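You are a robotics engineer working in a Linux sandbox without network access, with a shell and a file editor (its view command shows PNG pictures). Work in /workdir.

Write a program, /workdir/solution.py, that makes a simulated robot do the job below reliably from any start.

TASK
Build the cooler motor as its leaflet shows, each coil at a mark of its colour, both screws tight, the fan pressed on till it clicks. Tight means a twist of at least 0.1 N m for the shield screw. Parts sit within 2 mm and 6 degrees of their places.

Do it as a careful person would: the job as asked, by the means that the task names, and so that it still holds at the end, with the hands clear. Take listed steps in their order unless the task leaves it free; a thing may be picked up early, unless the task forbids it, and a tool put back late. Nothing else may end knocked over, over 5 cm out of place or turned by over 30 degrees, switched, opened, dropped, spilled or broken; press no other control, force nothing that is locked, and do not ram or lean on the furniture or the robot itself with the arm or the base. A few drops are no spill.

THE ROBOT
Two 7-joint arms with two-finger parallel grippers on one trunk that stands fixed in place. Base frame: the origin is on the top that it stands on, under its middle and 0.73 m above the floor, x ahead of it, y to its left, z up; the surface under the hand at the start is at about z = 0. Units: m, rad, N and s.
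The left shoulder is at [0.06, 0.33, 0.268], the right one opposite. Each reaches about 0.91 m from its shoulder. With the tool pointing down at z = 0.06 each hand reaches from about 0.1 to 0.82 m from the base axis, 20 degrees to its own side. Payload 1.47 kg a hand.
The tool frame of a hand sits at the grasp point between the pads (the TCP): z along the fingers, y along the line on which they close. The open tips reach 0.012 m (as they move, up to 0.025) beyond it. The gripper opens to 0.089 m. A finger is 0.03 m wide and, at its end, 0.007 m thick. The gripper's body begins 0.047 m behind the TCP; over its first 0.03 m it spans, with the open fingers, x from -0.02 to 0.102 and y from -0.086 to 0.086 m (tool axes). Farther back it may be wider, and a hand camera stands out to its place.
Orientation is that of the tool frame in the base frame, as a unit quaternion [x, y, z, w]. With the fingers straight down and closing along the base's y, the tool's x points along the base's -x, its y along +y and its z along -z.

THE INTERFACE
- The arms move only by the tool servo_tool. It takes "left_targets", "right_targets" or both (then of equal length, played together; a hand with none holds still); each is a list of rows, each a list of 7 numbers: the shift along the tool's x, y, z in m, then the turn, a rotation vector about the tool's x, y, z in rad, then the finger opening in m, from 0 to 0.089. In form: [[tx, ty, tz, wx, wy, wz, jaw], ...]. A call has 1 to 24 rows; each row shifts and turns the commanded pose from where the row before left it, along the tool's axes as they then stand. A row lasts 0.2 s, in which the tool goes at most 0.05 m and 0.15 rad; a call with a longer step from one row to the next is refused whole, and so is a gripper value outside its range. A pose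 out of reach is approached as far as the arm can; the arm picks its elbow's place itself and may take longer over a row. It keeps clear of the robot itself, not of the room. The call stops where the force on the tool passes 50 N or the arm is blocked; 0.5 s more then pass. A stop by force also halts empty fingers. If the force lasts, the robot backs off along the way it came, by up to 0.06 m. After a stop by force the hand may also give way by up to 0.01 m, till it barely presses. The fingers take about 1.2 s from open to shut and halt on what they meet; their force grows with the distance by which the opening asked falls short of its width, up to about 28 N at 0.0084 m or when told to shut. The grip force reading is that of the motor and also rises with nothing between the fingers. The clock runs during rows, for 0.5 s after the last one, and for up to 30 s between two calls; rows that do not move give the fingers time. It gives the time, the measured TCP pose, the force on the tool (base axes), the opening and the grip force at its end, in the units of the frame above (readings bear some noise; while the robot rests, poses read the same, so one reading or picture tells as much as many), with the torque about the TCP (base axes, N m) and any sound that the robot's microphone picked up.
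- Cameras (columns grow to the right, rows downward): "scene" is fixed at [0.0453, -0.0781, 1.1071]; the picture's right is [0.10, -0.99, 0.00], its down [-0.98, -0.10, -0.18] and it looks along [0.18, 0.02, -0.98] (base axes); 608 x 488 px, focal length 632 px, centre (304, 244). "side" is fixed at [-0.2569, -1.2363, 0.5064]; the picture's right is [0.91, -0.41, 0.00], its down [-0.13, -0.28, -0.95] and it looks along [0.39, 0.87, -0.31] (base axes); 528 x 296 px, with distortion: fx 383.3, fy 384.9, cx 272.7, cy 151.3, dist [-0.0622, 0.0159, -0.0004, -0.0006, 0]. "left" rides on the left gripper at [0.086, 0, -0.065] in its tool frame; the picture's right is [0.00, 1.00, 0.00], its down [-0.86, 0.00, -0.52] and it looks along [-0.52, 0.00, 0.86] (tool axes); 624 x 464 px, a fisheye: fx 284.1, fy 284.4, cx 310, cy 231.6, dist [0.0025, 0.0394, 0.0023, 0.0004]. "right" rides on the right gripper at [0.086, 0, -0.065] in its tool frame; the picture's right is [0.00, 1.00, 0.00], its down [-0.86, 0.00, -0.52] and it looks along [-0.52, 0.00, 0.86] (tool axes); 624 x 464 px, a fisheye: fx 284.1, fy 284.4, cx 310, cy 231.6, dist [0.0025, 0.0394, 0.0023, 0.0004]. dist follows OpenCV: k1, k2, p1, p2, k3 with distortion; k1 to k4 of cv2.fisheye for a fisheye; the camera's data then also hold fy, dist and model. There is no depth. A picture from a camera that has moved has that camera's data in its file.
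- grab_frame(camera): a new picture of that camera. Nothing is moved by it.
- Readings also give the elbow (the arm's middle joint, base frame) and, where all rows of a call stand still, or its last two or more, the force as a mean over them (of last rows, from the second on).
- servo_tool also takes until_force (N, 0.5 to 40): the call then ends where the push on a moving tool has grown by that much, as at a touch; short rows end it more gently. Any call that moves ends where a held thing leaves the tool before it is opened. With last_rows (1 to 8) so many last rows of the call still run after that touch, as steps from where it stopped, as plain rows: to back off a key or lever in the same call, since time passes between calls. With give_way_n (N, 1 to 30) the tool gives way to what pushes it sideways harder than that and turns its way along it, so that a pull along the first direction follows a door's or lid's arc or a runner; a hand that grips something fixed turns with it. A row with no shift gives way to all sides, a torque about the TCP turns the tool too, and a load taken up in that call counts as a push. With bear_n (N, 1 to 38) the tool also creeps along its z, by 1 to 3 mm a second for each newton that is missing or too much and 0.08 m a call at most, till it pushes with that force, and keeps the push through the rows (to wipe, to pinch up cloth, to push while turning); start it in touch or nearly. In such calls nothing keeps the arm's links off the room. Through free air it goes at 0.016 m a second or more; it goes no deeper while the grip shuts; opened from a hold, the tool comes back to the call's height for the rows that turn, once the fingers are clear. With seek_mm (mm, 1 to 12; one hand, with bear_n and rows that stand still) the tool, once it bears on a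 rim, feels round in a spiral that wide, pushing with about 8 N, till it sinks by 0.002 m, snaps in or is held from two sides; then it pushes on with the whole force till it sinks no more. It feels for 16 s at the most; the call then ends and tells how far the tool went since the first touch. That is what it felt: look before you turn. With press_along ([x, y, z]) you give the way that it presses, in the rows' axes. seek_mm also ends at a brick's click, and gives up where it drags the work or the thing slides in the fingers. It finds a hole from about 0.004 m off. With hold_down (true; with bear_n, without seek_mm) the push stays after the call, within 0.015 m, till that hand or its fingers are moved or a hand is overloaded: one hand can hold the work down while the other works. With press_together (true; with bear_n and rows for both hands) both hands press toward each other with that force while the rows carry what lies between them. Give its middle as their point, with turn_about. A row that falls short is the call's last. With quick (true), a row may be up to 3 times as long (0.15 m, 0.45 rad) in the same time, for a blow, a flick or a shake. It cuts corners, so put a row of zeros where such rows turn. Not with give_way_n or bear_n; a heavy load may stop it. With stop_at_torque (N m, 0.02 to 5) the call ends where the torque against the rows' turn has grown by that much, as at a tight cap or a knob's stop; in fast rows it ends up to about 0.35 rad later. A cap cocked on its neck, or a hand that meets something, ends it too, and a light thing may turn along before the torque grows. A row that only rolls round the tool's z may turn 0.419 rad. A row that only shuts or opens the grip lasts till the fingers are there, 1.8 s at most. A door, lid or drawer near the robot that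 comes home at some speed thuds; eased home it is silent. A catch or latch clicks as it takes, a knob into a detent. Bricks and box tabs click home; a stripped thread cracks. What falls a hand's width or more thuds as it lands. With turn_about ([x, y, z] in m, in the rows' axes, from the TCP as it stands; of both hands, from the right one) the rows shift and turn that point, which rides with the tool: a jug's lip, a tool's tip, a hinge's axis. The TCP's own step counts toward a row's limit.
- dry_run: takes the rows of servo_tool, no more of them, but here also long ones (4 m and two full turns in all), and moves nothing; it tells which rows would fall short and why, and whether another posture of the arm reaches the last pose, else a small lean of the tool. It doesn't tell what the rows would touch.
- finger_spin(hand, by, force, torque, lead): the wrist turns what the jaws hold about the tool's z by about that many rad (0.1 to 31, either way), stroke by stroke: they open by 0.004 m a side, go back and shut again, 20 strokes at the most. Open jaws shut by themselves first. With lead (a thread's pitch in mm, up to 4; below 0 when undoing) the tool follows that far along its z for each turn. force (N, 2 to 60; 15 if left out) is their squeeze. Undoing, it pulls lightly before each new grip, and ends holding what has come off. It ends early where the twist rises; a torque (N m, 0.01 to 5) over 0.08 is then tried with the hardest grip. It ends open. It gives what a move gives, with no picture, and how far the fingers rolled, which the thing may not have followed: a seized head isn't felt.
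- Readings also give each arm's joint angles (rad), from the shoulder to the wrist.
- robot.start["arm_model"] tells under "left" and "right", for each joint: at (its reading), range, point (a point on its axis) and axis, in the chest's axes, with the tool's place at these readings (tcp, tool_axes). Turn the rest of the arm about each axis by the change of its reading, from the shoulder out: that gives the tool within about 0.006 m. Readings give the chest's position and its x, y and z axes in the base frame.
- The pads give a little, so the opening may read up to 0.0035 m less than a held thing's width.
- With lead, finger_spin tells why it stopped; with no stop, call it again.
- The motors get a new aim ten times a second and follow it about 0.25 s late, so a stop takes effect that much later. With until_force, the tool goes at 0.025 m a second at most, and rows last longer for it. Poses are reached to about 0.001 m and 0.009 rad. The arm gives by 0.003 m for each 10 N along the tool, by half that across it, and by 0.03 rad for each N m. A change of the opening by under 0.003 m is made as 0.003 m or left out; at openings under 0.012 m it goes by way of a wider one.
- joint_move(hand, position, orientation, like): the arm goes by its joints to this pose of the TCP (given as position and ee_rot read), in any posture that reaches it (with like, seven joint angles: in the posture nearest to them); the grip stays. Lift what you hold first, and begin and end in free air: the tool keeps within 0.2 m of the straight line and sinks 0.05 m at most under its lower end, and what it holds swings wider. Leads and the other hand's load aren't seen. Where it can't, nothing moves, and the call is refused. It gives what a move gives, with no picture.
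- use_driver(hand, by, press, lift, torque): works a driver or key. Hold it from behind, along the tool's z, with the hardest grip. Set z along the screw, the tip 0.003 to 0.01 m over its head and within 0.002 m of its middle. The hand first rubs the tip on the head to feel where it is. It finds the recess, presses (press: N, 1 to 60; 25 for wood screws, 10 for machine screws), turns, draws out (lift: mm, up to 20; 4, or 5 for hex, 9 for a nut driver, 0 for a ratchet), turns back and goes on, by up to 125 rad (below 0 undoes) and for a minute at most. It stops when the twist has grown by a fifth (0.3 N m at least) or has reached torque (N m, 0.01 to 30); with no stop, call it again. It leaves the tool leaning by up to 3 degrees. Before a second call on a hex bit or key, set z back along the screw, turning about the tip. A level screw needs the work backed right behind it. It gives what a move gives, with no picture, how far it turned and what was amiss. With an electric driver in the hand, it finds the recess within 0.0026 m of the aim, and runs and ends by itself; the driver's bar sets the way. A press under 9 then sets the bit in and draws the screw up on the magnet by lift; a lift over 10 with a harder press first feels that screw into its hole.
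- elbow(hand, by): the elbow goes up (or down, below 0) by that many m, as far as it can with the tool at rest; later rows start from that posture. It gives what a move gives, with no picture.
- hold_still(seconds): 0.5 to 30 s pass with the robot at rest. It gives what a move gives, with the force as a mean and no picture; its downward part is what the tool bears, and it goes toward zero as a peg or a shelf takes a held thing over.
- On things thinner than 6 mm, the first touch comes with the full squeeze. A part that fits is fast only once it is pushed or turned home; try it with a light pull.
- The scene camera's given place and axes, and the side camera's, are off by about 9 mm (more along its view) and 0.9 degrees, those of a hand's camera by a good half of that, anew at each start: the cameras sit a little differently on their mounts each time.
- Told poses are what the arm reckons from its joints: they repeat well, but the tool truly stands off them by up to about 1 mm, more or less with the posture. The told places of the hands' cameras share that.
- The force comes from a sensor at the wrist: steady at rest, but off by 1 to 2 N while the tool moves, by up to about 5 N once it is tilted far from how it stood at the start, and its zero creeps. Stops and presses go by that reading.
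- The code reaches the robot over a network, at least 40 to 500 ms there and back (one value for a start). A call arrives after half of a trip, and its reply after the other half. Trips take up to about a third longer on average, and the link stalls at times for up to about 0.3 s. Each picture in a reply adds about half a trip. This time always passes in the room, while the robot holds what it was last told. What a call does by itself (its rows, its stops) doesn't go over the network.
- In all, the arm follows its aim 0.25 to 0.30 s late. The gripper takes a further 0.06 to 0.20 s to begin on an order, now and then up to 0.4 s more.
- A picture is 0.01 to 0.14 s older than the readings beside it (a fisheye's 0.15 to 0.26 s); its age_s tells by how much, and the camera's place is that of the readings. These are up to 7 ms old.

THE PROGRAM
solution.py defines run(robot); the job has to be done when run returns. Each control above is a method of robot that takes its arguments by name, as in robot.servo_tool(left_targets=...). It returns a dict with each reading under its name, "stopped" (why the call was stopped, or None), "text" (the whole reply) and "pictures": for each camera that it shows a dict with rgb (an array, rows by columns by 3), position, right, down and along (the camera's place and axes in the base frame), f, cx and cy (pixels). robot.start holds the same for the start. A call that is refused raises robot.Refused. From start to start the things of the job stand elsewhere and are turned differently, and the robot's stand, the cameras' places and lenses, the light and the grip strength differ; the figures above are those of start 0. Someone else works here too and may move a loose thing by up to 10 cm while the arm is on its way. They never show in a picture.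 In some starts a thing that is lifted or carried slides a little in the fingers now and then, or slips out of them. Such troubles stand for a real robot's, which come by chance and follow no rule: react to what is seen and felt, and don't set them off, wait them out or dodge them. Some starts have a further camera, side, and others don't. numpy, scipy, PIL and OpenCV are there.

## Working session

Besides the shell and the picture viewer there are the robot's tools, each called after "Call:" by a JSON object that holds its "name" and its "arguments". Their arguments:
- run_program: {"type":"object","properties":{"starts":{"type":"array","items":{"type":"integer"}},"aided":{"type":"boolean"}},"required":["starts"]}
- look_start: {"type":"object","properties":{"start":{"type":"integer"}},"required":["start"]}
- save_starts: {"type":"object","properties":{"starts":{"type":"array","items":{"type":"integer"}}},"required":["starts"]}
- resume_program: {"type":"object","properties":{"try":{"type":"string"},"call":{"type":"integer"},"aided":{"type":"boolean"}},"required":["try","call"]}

Start 0 reads:
t: 0.0
left_position: [0.461, -0.0404, 0.2272]
left_ee_rot: [0.0, 1.0, 0.0, 0.0]
left_ft_force: [0.0, 0.0, 0.0]
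left_moment: [0.0, 0.0, 0.0]
left_finger_gap: 0.0888
left_finger_force: 0.1
left_joint angles: [0.599, 0.258, 0.166, 1.723, -0.045, 1.166, -2.365]
left_elbow: [0.1579, 0.2519, 0.5382]
right_position: [0.4071, -0.4951, 0.2958]
right_ee_rot: [0.0, 1.0, 0.0, 0.0]
right_ft_force: [0.0, 0.0, 0.0]
right_moment: [0.0, 0.0, 0.0]
right_finger_gap: 0.0888
right_finger_force: 0.0
right_joint angles: [-1.192, -0.41, 0.628, 2.164, 0.244, 1.323, 2.477]
right_elbow: [0.06, -0.2459, 0.554]
chest position: [0.0, 0.0002, 0.2681]
chest axes: [[1.0, 0.0, 0.0], [0.0, 1.0, 0.0], [0.0, 0.0, 1.0]]
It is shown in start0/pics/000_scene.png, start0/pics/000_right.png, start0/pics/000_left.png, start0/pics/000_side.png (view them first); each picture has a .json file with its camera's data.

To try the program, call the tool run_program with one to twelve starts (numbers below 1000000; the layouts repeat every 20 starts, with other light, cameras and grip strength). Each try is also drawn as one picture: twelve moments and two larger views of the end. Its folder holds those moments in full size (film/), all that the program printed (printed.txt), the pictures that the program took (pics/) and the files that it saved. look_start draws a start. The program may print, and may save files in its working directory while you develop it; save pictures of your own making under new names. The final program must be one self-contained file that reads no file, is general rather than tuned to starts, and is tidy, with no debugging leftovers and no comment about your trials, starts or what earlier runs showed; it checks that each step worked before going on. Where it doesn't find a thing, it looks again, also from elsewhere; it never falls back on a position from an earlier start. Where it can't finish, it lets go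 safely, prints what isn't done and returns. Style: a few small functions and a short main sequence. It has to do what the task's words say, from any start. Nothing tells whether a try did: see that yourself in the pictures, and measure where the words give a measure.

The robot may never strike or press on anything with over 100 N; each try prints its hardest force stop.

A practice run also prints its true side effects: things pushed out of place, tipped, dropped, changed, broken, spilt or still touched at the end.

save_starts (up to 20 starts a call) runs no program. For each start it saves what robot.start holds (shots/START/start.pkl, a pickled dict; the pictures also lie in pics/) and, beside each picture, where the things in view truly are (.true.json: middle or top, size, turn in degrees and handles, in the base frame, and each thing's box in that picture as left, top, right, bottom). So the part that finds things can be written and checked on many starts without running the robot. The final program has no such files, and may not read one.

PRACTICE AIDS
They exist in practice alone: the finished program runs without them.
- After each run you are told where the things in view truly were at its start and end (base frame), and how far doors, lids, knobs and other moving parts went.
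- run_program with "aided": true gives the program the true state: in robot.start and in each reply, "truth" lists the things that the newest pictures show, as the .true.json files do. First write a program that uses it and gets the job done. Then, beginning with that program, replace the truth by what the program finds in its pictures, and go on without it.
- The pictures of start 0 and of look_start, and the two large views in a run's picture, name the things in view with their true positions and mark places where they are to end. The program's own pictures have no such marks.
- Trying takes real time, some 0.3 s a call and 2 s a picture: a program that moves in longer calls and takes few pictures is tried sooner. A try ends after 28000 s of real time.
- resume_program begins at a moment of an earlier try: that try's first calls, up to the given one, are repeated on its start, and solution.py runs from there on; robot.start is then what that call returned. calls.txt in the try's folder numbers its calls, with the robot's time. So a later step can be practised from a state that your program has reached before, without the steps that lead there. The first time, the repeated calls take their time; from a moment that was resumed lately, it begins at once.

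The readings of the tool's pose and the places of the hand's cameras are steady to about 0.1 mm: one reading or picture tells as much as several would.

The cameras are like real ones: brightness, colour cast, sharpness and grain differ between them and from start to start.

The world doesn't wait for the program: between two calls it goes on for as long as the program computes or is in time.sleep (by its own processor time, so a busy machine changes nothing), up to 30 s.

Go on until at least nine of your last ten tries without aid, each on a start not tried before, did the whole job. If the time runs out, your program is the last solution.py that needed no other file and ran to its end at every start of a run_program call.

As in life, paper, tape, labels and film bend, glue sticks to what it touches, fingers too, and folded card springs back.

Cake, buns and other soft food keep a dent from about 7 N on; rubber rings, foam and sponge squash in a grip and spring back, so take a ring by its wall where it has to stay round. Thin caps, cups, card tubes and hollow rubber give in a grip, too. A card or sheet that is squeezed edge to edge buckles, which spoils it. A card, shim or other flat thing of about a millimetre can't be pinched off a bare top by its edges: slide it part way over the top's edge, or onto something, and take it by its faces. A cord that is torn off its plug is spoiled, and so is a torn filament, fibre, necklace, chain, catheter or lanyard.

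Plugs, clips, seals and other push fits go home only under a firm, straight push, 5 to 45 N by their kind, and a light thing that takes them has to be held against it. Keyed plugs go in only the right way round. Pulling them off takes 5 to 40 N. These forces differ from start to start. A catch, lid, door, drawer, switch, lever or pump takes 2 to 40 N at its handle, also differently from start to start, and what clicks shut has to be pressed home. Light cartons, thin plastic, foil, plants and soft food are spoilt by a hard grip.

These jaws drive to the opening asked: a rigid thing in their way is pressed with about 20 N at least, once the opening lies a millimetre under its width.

```bash
cd /workdir; ls -laR . | head -50; cat start0/pics/*.json; nproc; free -g; python3 -c "import cv2, numpy, scipy; print(cv2.__version__, numpy.__version__, scipy.__version__)"
```

```text
.:
total 16
drwxr-xr-x  4 agent agent 4096 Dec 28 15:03 .
drwxr-xr-x 22 root  root  4096 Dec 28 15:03 ..
drwxr-xr-x  2 agent agent 4096 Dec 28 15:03 pics
drwxr-xr-x  3 agent agent 4096 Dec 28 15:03 start0

./pics:
total 8
drwxr-xr-x 2 agent agent 4096 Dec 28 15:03 .
drwxr-xr-x 4 agent agent 4096 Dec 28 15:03 ..

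./start0:
total 12
drwxr-xr-x 3 agent agent 4096 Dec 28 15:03 .
drwxr-xr-x 4 agent agent 4096 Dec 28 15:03 ..
drwxr-xr-x 2 agent agent 4096 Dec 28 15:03 pics

./start0/pics:
total 1600
drwxr-xr-x 2 agent agent   4096 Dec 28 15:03 .
drwxr-xr-x 3 agent agent   4096 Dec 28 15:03 ..
-rw-r--r-- 1 agent agent    272 Jan  1  1970 000_left.json
-rw-r--r-- 1 agent agent 470753 Jan  1  1970 000_left.png
-rw-r--r-- 1 agent agent    272 Jan  1  1970 000_right.json
-rw-r--r-- 1 agent agent 428064 Jan  1  1970 000_right.png
-rw-r--r-- 1 agent agent    198 Jan  1  1970 000_scene.json
-rw-r--r-- 1 agent agent 451801 Jan  1  1970 000_scene.png
-rw-r--r-- 1 agent agent    279 Jan  1  1970 000_side.json
-rw-r--r-- 1 agent agent 256891 Jan  1  1970 000_side.png
{"position": [0.3748, -0.0397, 0.2912], "right": [0.0011, 1.0, -0.0006], "down": [0.8563, -0.0006, 0.5167], "along": [0.5167, -0.001, -0.8563], "f": 284.1, "cx": 310.0, "cy": 231.6, "fy": 284.4, "dist": [0.0025, 0.0394, 0.0023, 0.0004], "model": "fisheye", "age_s": 0.183}{"position": [0.3204, -0.4941, 0.3606], "right": [0.001, 1.0, -0.0008], "down": [0.8558, -0.0004, 0.5174], "along": [0.5174, -0.0012, -0.8558], "f": 284.1, "cx": 310.0, "cy": 231.6, "fy": 284.4, "dist": [0.0025, 0.0394, 0.0023, 0.0004], "model": "fisheye", "age_s": 0.232}{"position": [0.0453, -0.0781, 1.1071], "right": [0.1042, -0.9946, 0.0], "down": [-0.9778, -0.1024, -0.1829], "along": [0.1819, 0.019, -0.9831], "f": 632.2, "cx": 304.0, "cy": 244.0, "age_s": 0.074}{"position": [-0.2569, -1.2363, 0.5064], "right": [0.9132, -0.4075, 0.0], "down": [-0.1252, -0.2806, -0.9516], "along": [0.3878, 0.869, -0.3073], "f": 383.3, "cx": 272.7, "cy": 151.3, "fy": 384.9, "dist": [-0.0622, 0.0159, -0.0004, -0.0006, 0], "model": "radial", "age_s": 0.096}2
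               total        used        free      shared  buff/cache   available
Mem:               3           0           3           0           0           3
Swap:              0           0           0
4.12.0 2.3.5 1.16.1
```

View /workdir/start0/pics/000_scene.png

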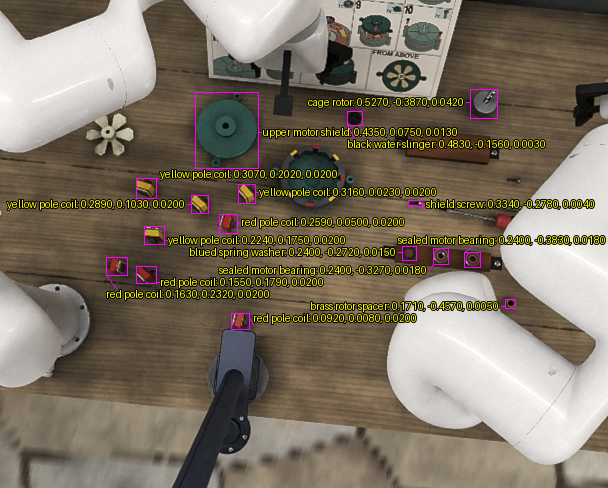

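View /workdir/start0/pics/000_right.png

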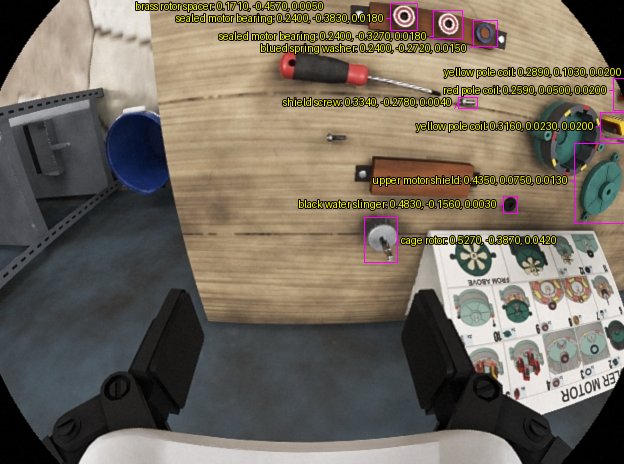

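View /workdir/start0/pics/000_left.png

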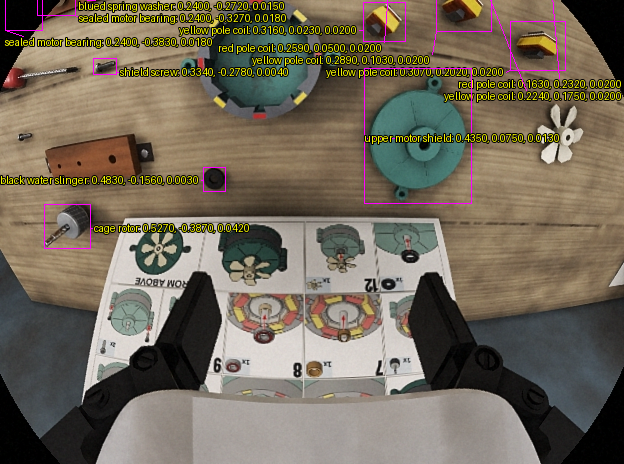

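View /workdir/start0/pics/000_side.png

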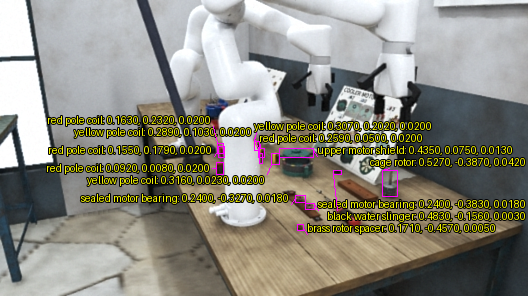

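Call:
{"name": "save_starts", "arguments": {"starts": [0,1,2,3,4,5,6,7,8,9,10,11,12,13,14,15,16,17,18,19]}}

```text
shots/0: start.pkl, pics/000_scene.true.json, pics/000_right.true.json, pics/000_left.true.json, pics/000_side.true.json
shots/1: start.pkl, pics/000_scene.true.json, pics/000_right.true.json, pics/000_left.true.json, pics/000_side.true.json
shots/2: start.pkl, pics/000_scene.true.json, pics/000_right.true.json, pics/000_left.true.json, pics/000_side.true.json
shots/3: start.pkl, pics/000_scene.true.json, pics/000_right.true.json, pics/000_left.true.json, pics/000_side.true.json
shots/4: start.pkl, pics/000_scene.true.json, pics/000_right.true.json, pics/000_left.true.json, pics/000_side.true.json
shots/5: start.pkl, pics/000_scene.true.json, pics/000_right.true.json, pics/000_left.true.json, pics/000_side.true.json
shots/6: start.pkl, pics/000_scene.true.json, pics/000_right.true.json, pics/000_left.true.json, pics/000_side.true.json
shots/7: start.pkl, pics/000_scene.true.json, pics/000_right.true.json, pics/000_left.true.json, pics/000_side.true.json
shots/8: start.pkl, pics/000_scene.true.json, pics/000_right.true.json, pics/000_left.true.json, pics/000_side.true.json
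shots/9: start.pkl, pics/000_scene.true.json, pics/000_right.true.json, pics/000_left.true.json, pics/000_side.true.json
shots/10: start.pkl, pics/000_scene.true.json, pics/000_right.true.json, pics/000_left.true.json, pics/000_side.true.json
shots/11: start.pkl, pics/000_scene.true.json, pics/000_right.true.json, pics/000_left.true.json, pics/000_side.true.json
shots/12: start.pkl, pics/000_scene.true.json, pics/000_right.true.json, pics/000_left.true.json, pics/000_side.true.json
shots/13: start.pkl, pics/000_scene.true.json, pics/000_right.true.json, pics/000_left.true.json, pics/000_side.true.json
shots/14: start.pkl, pics/000_scene.true.json, pics/000_right.true.json, pics/000_left.true.json, pics/000_side.true.json
shots/15: start.pkl, pics/000_scene.true.json, pics/000_right.true.json, pics/000_left.true.json, pics/000_side.true.json
shots/16: start.pkl, pics/000_scene.true.json, pics/000_right.true.json, pics/000_left.true.json, pics/000_side.true.json
shots/17: start.pkl, pics/000_scene.true.json, pics/000_right.true.json, pics/000_left.true.json, pics/000_side.true.json
shots/18: start.pkl, pics/000_scene.true.json, pics/000_right.true.json, pics/000_left.true.json, pics/000_side.true.json
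shots/19: start.pkl, pics/000_scene.true.json, pics/000_right.true.json, pics/000_left.true.json, pics/000_side.true.json
```

```bash
cd /workdir; ls -R . | head -60
```

```text
.:
pics
shots
start0

./pics:

./shots:
0
1
10
11
12
13
14
15
16
17
18
19
2
3
4
5
6
7
8
9

./shots/0:
pics
start.pkl

./shots/0/pics:
000_left.json
000_left.png
000_left.true.json
000_right.json
000_right.png
000_right.true.json
000_scene.json
000_scene.png
000_scene.true.json
000_side.json
000_side.png
000_side.true.json

./shots/1:
pics
start.pkl

./shots/1/pics:
000_left.json
000_left.png
000_left.true.json
000_right.json
000_right.png
000_right.true.json
000_scene.json
000_scene.png
```

```bash
cd /workdir; cat shots/0/pics/000_scene.true.json; echo; cat shots/0/pics/000_left.true.json | head -c 1500; python3 -c "
import pickle
d=pickle.load(open('shots/0/start.pkl','rb'))
for k,v in d.items():
    if k!='pictures': print(k, v)
for k,v in d['pictures'].items(): print(k, {a:(b if a!='rgb' else b.shape) for a,b in v.items()})
"
```

```text
{"time_s": 0.0, "things": [{"name": "blued spring washer", "centre": [0.24, -0.272, 0.015], "size": [0.026, 0.026, 0.002], "yaw": -90.0, "tilt": 0, "foot_top_z": [0.014, 0.016], "box": [402, 246, 416, 260]}, {"name": "sealed motor bearing", "centre": [0.24, -0.327, 0.018], "size": [0.026, 0.026, 0.008], "yaw": -90.0, "tilt": 0, "foot_top_z": [0.014, 0.022], "box": [433, 248, 448, 264]}, {"name": "red pole coil", "centre": [0.259, 0.05, 0.02], "size": [0.027, 0.027, 0.04], "yaw": -99.0, "tilt": 0, "foot_top_z": [0.0, 0.04], "box": [219, 214, 237, 233]}, {"name": "yellow pole coil", "centre": [0.316, 0.023, 0.02], "size": [0.027, 0.027, 0.04], "yaw": -43.0, "tilt": 0, "foot_top_z": [0.0, 0.04], "box": [238, 184, 255, 203]}, {"name": "red pole coil", "centre":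 [0.092, 0.008, 0.02], "size": [0.027, 0.027, 0.04], "yaw": -97.0, "tilt": 0, "foot_top_z": [0.0, 0.04], "box": [231, 313, 249, 329]}, {"name": "yellow pole coil", "centre": [0.289, 0.103, 0.02], "size": [0.027, 0.027, 0.04], "yaw": -35.0, "tilt": 0, "foot_top_z": [0.0, 0.04], "box": [191, 195, 208, 213]}, {"name": "red pole coil", "centre": [0.155, 0.179, 0.02], "size": [0.027, 0.027, 0.04], "yaw": -37.0, "tilt": 0, "foot_top_z": [0.0, 0.04], "box": [136, 266, 156, 283]}, {"name": "yellow pole coil", "centre": [0.307, 0.202, 0.02], "size": [0.027, 0.027, 0.04], "yaw": -12.0, "tilt": 0, "foot_top_z": [0.0, 0.04], "box": [136, 178, 156, 198]}, {"name": "red pole coil", "centre": [0.163, 0.232, 0.02], "size": [0.027, 0.027, 0.04], "yaw": 83.0, "tilt": 0, "foot_top_z": [0.0, 0.04], "box": [106, 257, 127, 275]}, {"name": "yellow pole coil", "centre": [0.224, 0.175, 0.02], "size": [0.027, 0.027, 0.04], "yaw": -178.0, "tilt": 0, "foot_top_z": [0.0, 0.04], "box": [144, 226, 164, 244]}, {"name": "cage rotor", "centre": [0.527, -0.387, 0.042], "size": [0.044, 0.044, 0.084], "yaw": -80.0, "tilt": 0, "foot_top_z": [0.0, 0.085], "box": [470, 89, 497, 118]}, {"name": "brass rotor spacer", "centre": [0.171, -0.457, 0.005], "size": [0.016, 0.016, 0.009], "yaw": -79.0, "tilt": 0, "foot_top_z": [0.0, 0.009], "box": [505, 299, 515, 308]}, {"name": "sealed motor bearing", "centre": [0.24, -0.383, 0.018], "size": [0.026, 0.026, 0.008], "yaw": -90.0, "tilt": 0, "foot_top_z": [0.014, 0.022], "box": [464, 252, 480, 267]}, {"name": "upper motor shield", "centre": [0.435, 0.075, 0.013], "size": [0.148, 0.112, 0.026], "yaw": -10.0, "tilt": 0, "foot_top_z": [0.0, 0.026], "box": [195, 92, 258, 168]}, {"name": "black water slinger", "centre": [0.483, -0.156, 0.003], "size": [0.026, 0.026, 0.006], "yaw":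 -38.0, "tilt": 0, "foot_top_z": [0.0, 0.006], "box": [347, 111, 362, 125]}, {"name": "shield screw", "centre": [0.334, -0.278, 0.004], "size": [0.011, 0.011, 0.024], "yaw": 94.0, "tilt": 81, "foot_top_z": [-0.003, 0.011], "box": [408, 200, 422, 206]}]}
{"time_s": 0.0, "things": [{"name": "blued spring washer", "centre": [0.24, -0.272, 0.015], "size": [0.026, 0.026, 0.002], "yaw": -90.0, "tilt": 0, "foot_top_z": [0.014, 0.016], "box": [78, -37, 112, -1]}, {"name": "sealed motor bearing", "centre": [0.24, -0.327, 0.018], "size": [0.026, 0.026, 0.008], "yaw": -90.0, "tilt": 0, "foot_top_z": [0.014, 0.022], "box": [37, -27, 75, 15]}, {"name": "red pole coil", "centre": [0.259, 0.05, 0.02], "size": [0.027, 0.027, 0.04], "yaw": -99.0, "tilt": 0, "foot_top_z": [0.0, 0.04], "box": [388, -56, 440, -8]}, {"name": "yellow pole coil", "centre": [0.316, 0.023, 0.02], "size": [0.027, 0.027, 0.04], "yaw": -43.0, "tilt": 0, "foot_top_z": [0.0, 0.04], "box": [363, 2, 405, 41]}, {"name": "red pole coil", "centre": [0.092, 0.008, 0.02], "size": [0.027, 0.027, 0.04], "yaw": -97.0, "tilt": 0, "foot_top_z": [0.0, 0.04]}, {"name": "yellow pole coil", "centre": [0.289, 0.103, 0.02], "size": [0.027, 0.027, 0.04], "yaw": -35.0, "tilt": 0, "foot_top_z": [0.0, 0.04], "box": [436, -18, 491, 31]}, {"name": "red pole coil", "centre": [0.155, 0.179, 0.02], "size": [0.027, 0.027, 0.04], "yaw": -37.0, "tilt": 0, "foot_top_z": [0.0, 0.04]}, {"name": "yellow pole coil", "centre": [0.307, 0.202, 0.02], "size": [0.027, 0.027, 0.04], "yaw": -12.0, "tilt": 0, "foot_top_z": [0.0, 0.04], "box": [510, 21, 565, 70]}, {"name": "red pole coil", "centre": [0.163, 0.232, 0.02], "size": [0.027, 0.027, 0.04], "yaw": 83.0, "tilt": 0, "foot_top_z": [0.0, 0.04], "box": [548, stopped None
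text t: 0.0
left_position: [0.461, -0.0404, 0.2272]
left_ee_rot: [0.0, 1.0, 0.0, 0.0]
left_ft_force: [0.0, 0.0, 0.0]
left_moment: [0.0, 0.0, 0.0]
left_finger_gap: 0.0888
left_finger_force: 0.1
left_joint angles: [0.599, 0.258, 0.166, 1.723, -0.045, 1.166, -2.365]
left_elbow: [0.1579, 0.2519, 0.5382]
right_position: [0.4071, -0.4951, 0.2958]
right_ee_rot: [0.0, 1.0, 0.0, 0.0]
right_ft_force: [0.0, 0.0, 0.0]
right_moment: [0.0, 0.0, 0.0]
right_finger_gap: 0.0888
right_finger_force: 0.0
right_joint angles: [-1.192, -0.41, 0.628, 2.164, 0.244, 1.323, 2.477]
right_elbow: [0.06, -0.2459, 0.554]
chest position: [0.0, 0.0002, 0.2681]
chest axes: [[1.0, 0.0, 0.0], [0.0, 1.0, 0.0], [0.0, 0.0, 1.0]]
t 0.0
left_position [0.461, -0.0404, 0.2272]
left_ee_rot [0.0, 1.0, 0.0, 0.0]
left_ft_force [0.0, 0.0, 0.0]
left_moment [0.0, 0.0, 0.0]
left_finger_gap 0.0888
left_finger_force 0.1
left_joint angles [0.599, 0.258, 0.166, 1.723, -0.045, 1.166, -2.365]
left_elbow [0.1579, 0.2519, 0.5382]
right_position [0.4071, -0.4951, 0.2958]
right_ee_rot [0.0, 1.0, 0.0, 0.0]
right_ft_force [0.0, 0.0, 0.0]
right_moment [0.0, 0.0, 0.0]
right_finger_gap 0.0888
right_finger_force 0.0
right_joint angles [-1.192, -0.41, 0.628, 2.164, 0.244, 1.323, 2.477]
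right_elbow [0.06, -0.2459, 0.554]
chest position [0.0, 0.0002, 0.2681]
chest axes [[1.0, 0.0, 0.0], [0.0, 1.0, 0.0], [0.0, 0.0, 1.0]]
arm_model {'left': {'at': [0.59935, 0.25831, 0.16528, 1.72177, -0.04538, 1.16571, -2.3644], 'range': [[-3.05433, 3.05433], [-2.02458, 2.05949], [-3.05433, 3.05433], [-0.05236, 3.15905], [-3.05433, 3.05433], [-1.65806, 3.10669], [-3.05433, 3.05433]], 'point': [[0.06, 0.33, 0.0], [0.06, 0.33, 0.0], [0.1218, 0.2878, 0.2833], [0.1583, 0.2524, 0.2701], [0.4069, 0.0128, 0.2061], [0.4069, 0.0128, 0.2061], [0.461, -0.0405, 0.1091]], 'axis': [[0.0, 0.0, -1.0], [0.5641, 0.8257, 0.0], [-0.2109, 0.1441, -0.9668], [0.6878, 0.7247, -0.042], [-0.655, 0.6445, 0.3945], [0.7012, 0.7129, -0.0004], [0.0007, -0.0001, 1.0]], 'slides': [False, False, False, False, False, False, False], 'tcp': [0.4609, -0.0405, -0.0407], 'tool_axes': [[-1.0, -0.0001, 0.0007], [-0.0001, 1.0, 0.0001], [-0.0007, 0.0001, -1.0]]}, 'right': {'at': [-1.19276, -0.4098, 0.62849, 2.16386, 0.244, 1.32279, 2.47592], 'range': [[-3.05433, 3.05433], [-2.02458, 2.05949], [-3.05433, 3.05433], [-0.05236, 3.15905], [-3.05433, 3.05433], [-1.65806, 3.10669], [-3.05433, 3.05433]], 'point': [[0.06, -0.33, 0.0], [0.06, -0.33, 0.0], [0.0169, -0.2215, 0.2688], [0.06, -0.2463, 0.2857], [0.3472, -0.4481, 0.2746], [0.3472, -0.4481, 0.2746], [0.407, -0.495, 0.1776]], 'axis': [[0.0, 0.0, 1.0], [0.9294, 0.3691, 0.0], [-0.1471, 0.3703, 0.9172], [0.5527, 0.7997, -0.2343], [0.7624, -0.5988, -0.2453], [0.6176, 0.7865, -0.0001], [0.0001, -0.0002, -1.0]], 'slides': [False, False, False, False, False, False, False], 'tcp': [0.407, -0.495, 0.0278], 'tool_axes': [[-1.0, 0.0, -0.0001], [0.0, 1.0, -0.0002], [0.0001, -0.0002, -1.0]]}}
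scene {'position': array([ 0.0453, -0.0781,  1.1071]), 'right': array([ 0.1042, -0.9946,  0.    ]), 'down': array([-0.9778, -0.1024, -0.1829]), 'along': array([ 0.1819,  0.019 , -0.9831]), 'f': 632.2, 'cx': 304.0, 'cy': 244.0, 'age_s': 0.074, 'rgb': (488, 608, 3)}
right {'position': array([ 0.3204, -0.4941,  0.3606]), 'right': array([ 1.e-03,  1.e+00, -8.e-04]), 'down': array([ 8.558e-01, -4.000e-04,  5.174e-01]), 'along': array([ 0.5174, -0.0012, -0.8558]), 'f': 284.1, 'cx': 310.0, 'cy': 231.6, 'fy': 284.4, 'dist': array([0.0025, 0.0394, 0.0023, 0.0004]), 'model': 'fisheye', 'age_s': 0.232, 'rgb': (464, 624, 3)}
left {'position': array([ 0.3748, -0.0397,  0.2912]), 'right': array([ 1.1e-03,  1.0e+00, -6.0e-04]), 'down': array([ 8.563e-01, -6.000e-04,  5.167e-01]), 'along': array([ 0.5167, -0.001 , -0.8563]), 'f': 284.1, 'cx': 310.0, 'cy': 231.6, 'fy': 284.4, 'dist': array([0.0025, 0.0394, 0.0023, 0.0004]), 'model': 'fisheye', 'age_s': 0.183, 'rgb': (464, 624, 3)}
side {'position': array([-0.2569, -1.2363,  0.5064]), 'right': array([ 0.9132, -0.4075,  0.    ]), 'down': array([-0.1252, -0.2806, -0.9516]), 'along': array([ 0.3878,  0.869 , -0.3073]), 'f': 383.3, 'cx': 272.7, 'cy': 151.3, 'fy': 384.9, 'dist': array([-0.0622,  0.0159, -0.0004, -0.0006,  0.    ]), 'model': 'radial', 'age_s': 0.096, 'rgb': (296, 528, 3)}
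```

```bash
cd /workdir; mkdir -p v; python3 -c "
from PIL import Image
for g in range(5):
    W=Image.new('RGB',(608*2*3//2,488*2*3//2))
    for i in range(4):
        s=g*4+i
        im=Image.open(f'shots/{s}/pics/000_scene.png'); print(s, im.size)
        W.paste(im.resize((912,732),Image.LANCZOS),((i%2)*912,(i//2)*732))
    W.save(f'v/scenes{g}.png')
"; pip list 2>/dev/null; which gcc g++ cc
```

```text
0 (608, 488)
1 (608, 488)
2 (608, 488)
3 (608, 488)
4 (608, 488)
5 (608, 488)
6 (608, 488)
7 (608, 488)
8 (608, 488)
9 (608, 488)
10 (608, 488)
11 (608, 488)
12 (608, 488)
13 (608, 488)
14 (608, 488)
15 (608, 488)
16 (608, 488)
17 (608, 488)
18 (608, 488)
19 (608, 488)which: no gcc in (/usr/local/sbin:/usr/local/bin:/usr/sbin:/usr/bin:/sbin:/bin)
which: no g++ in (/usr/local/sbin:/usr/local/bin:/usr/sbin:/usr/bin:/sbin:/bin)
which: no cc in (/usr/local/sbin:/usr/local/bin:/usr/sbin:/usr/bin:/sbin:/bin)
```

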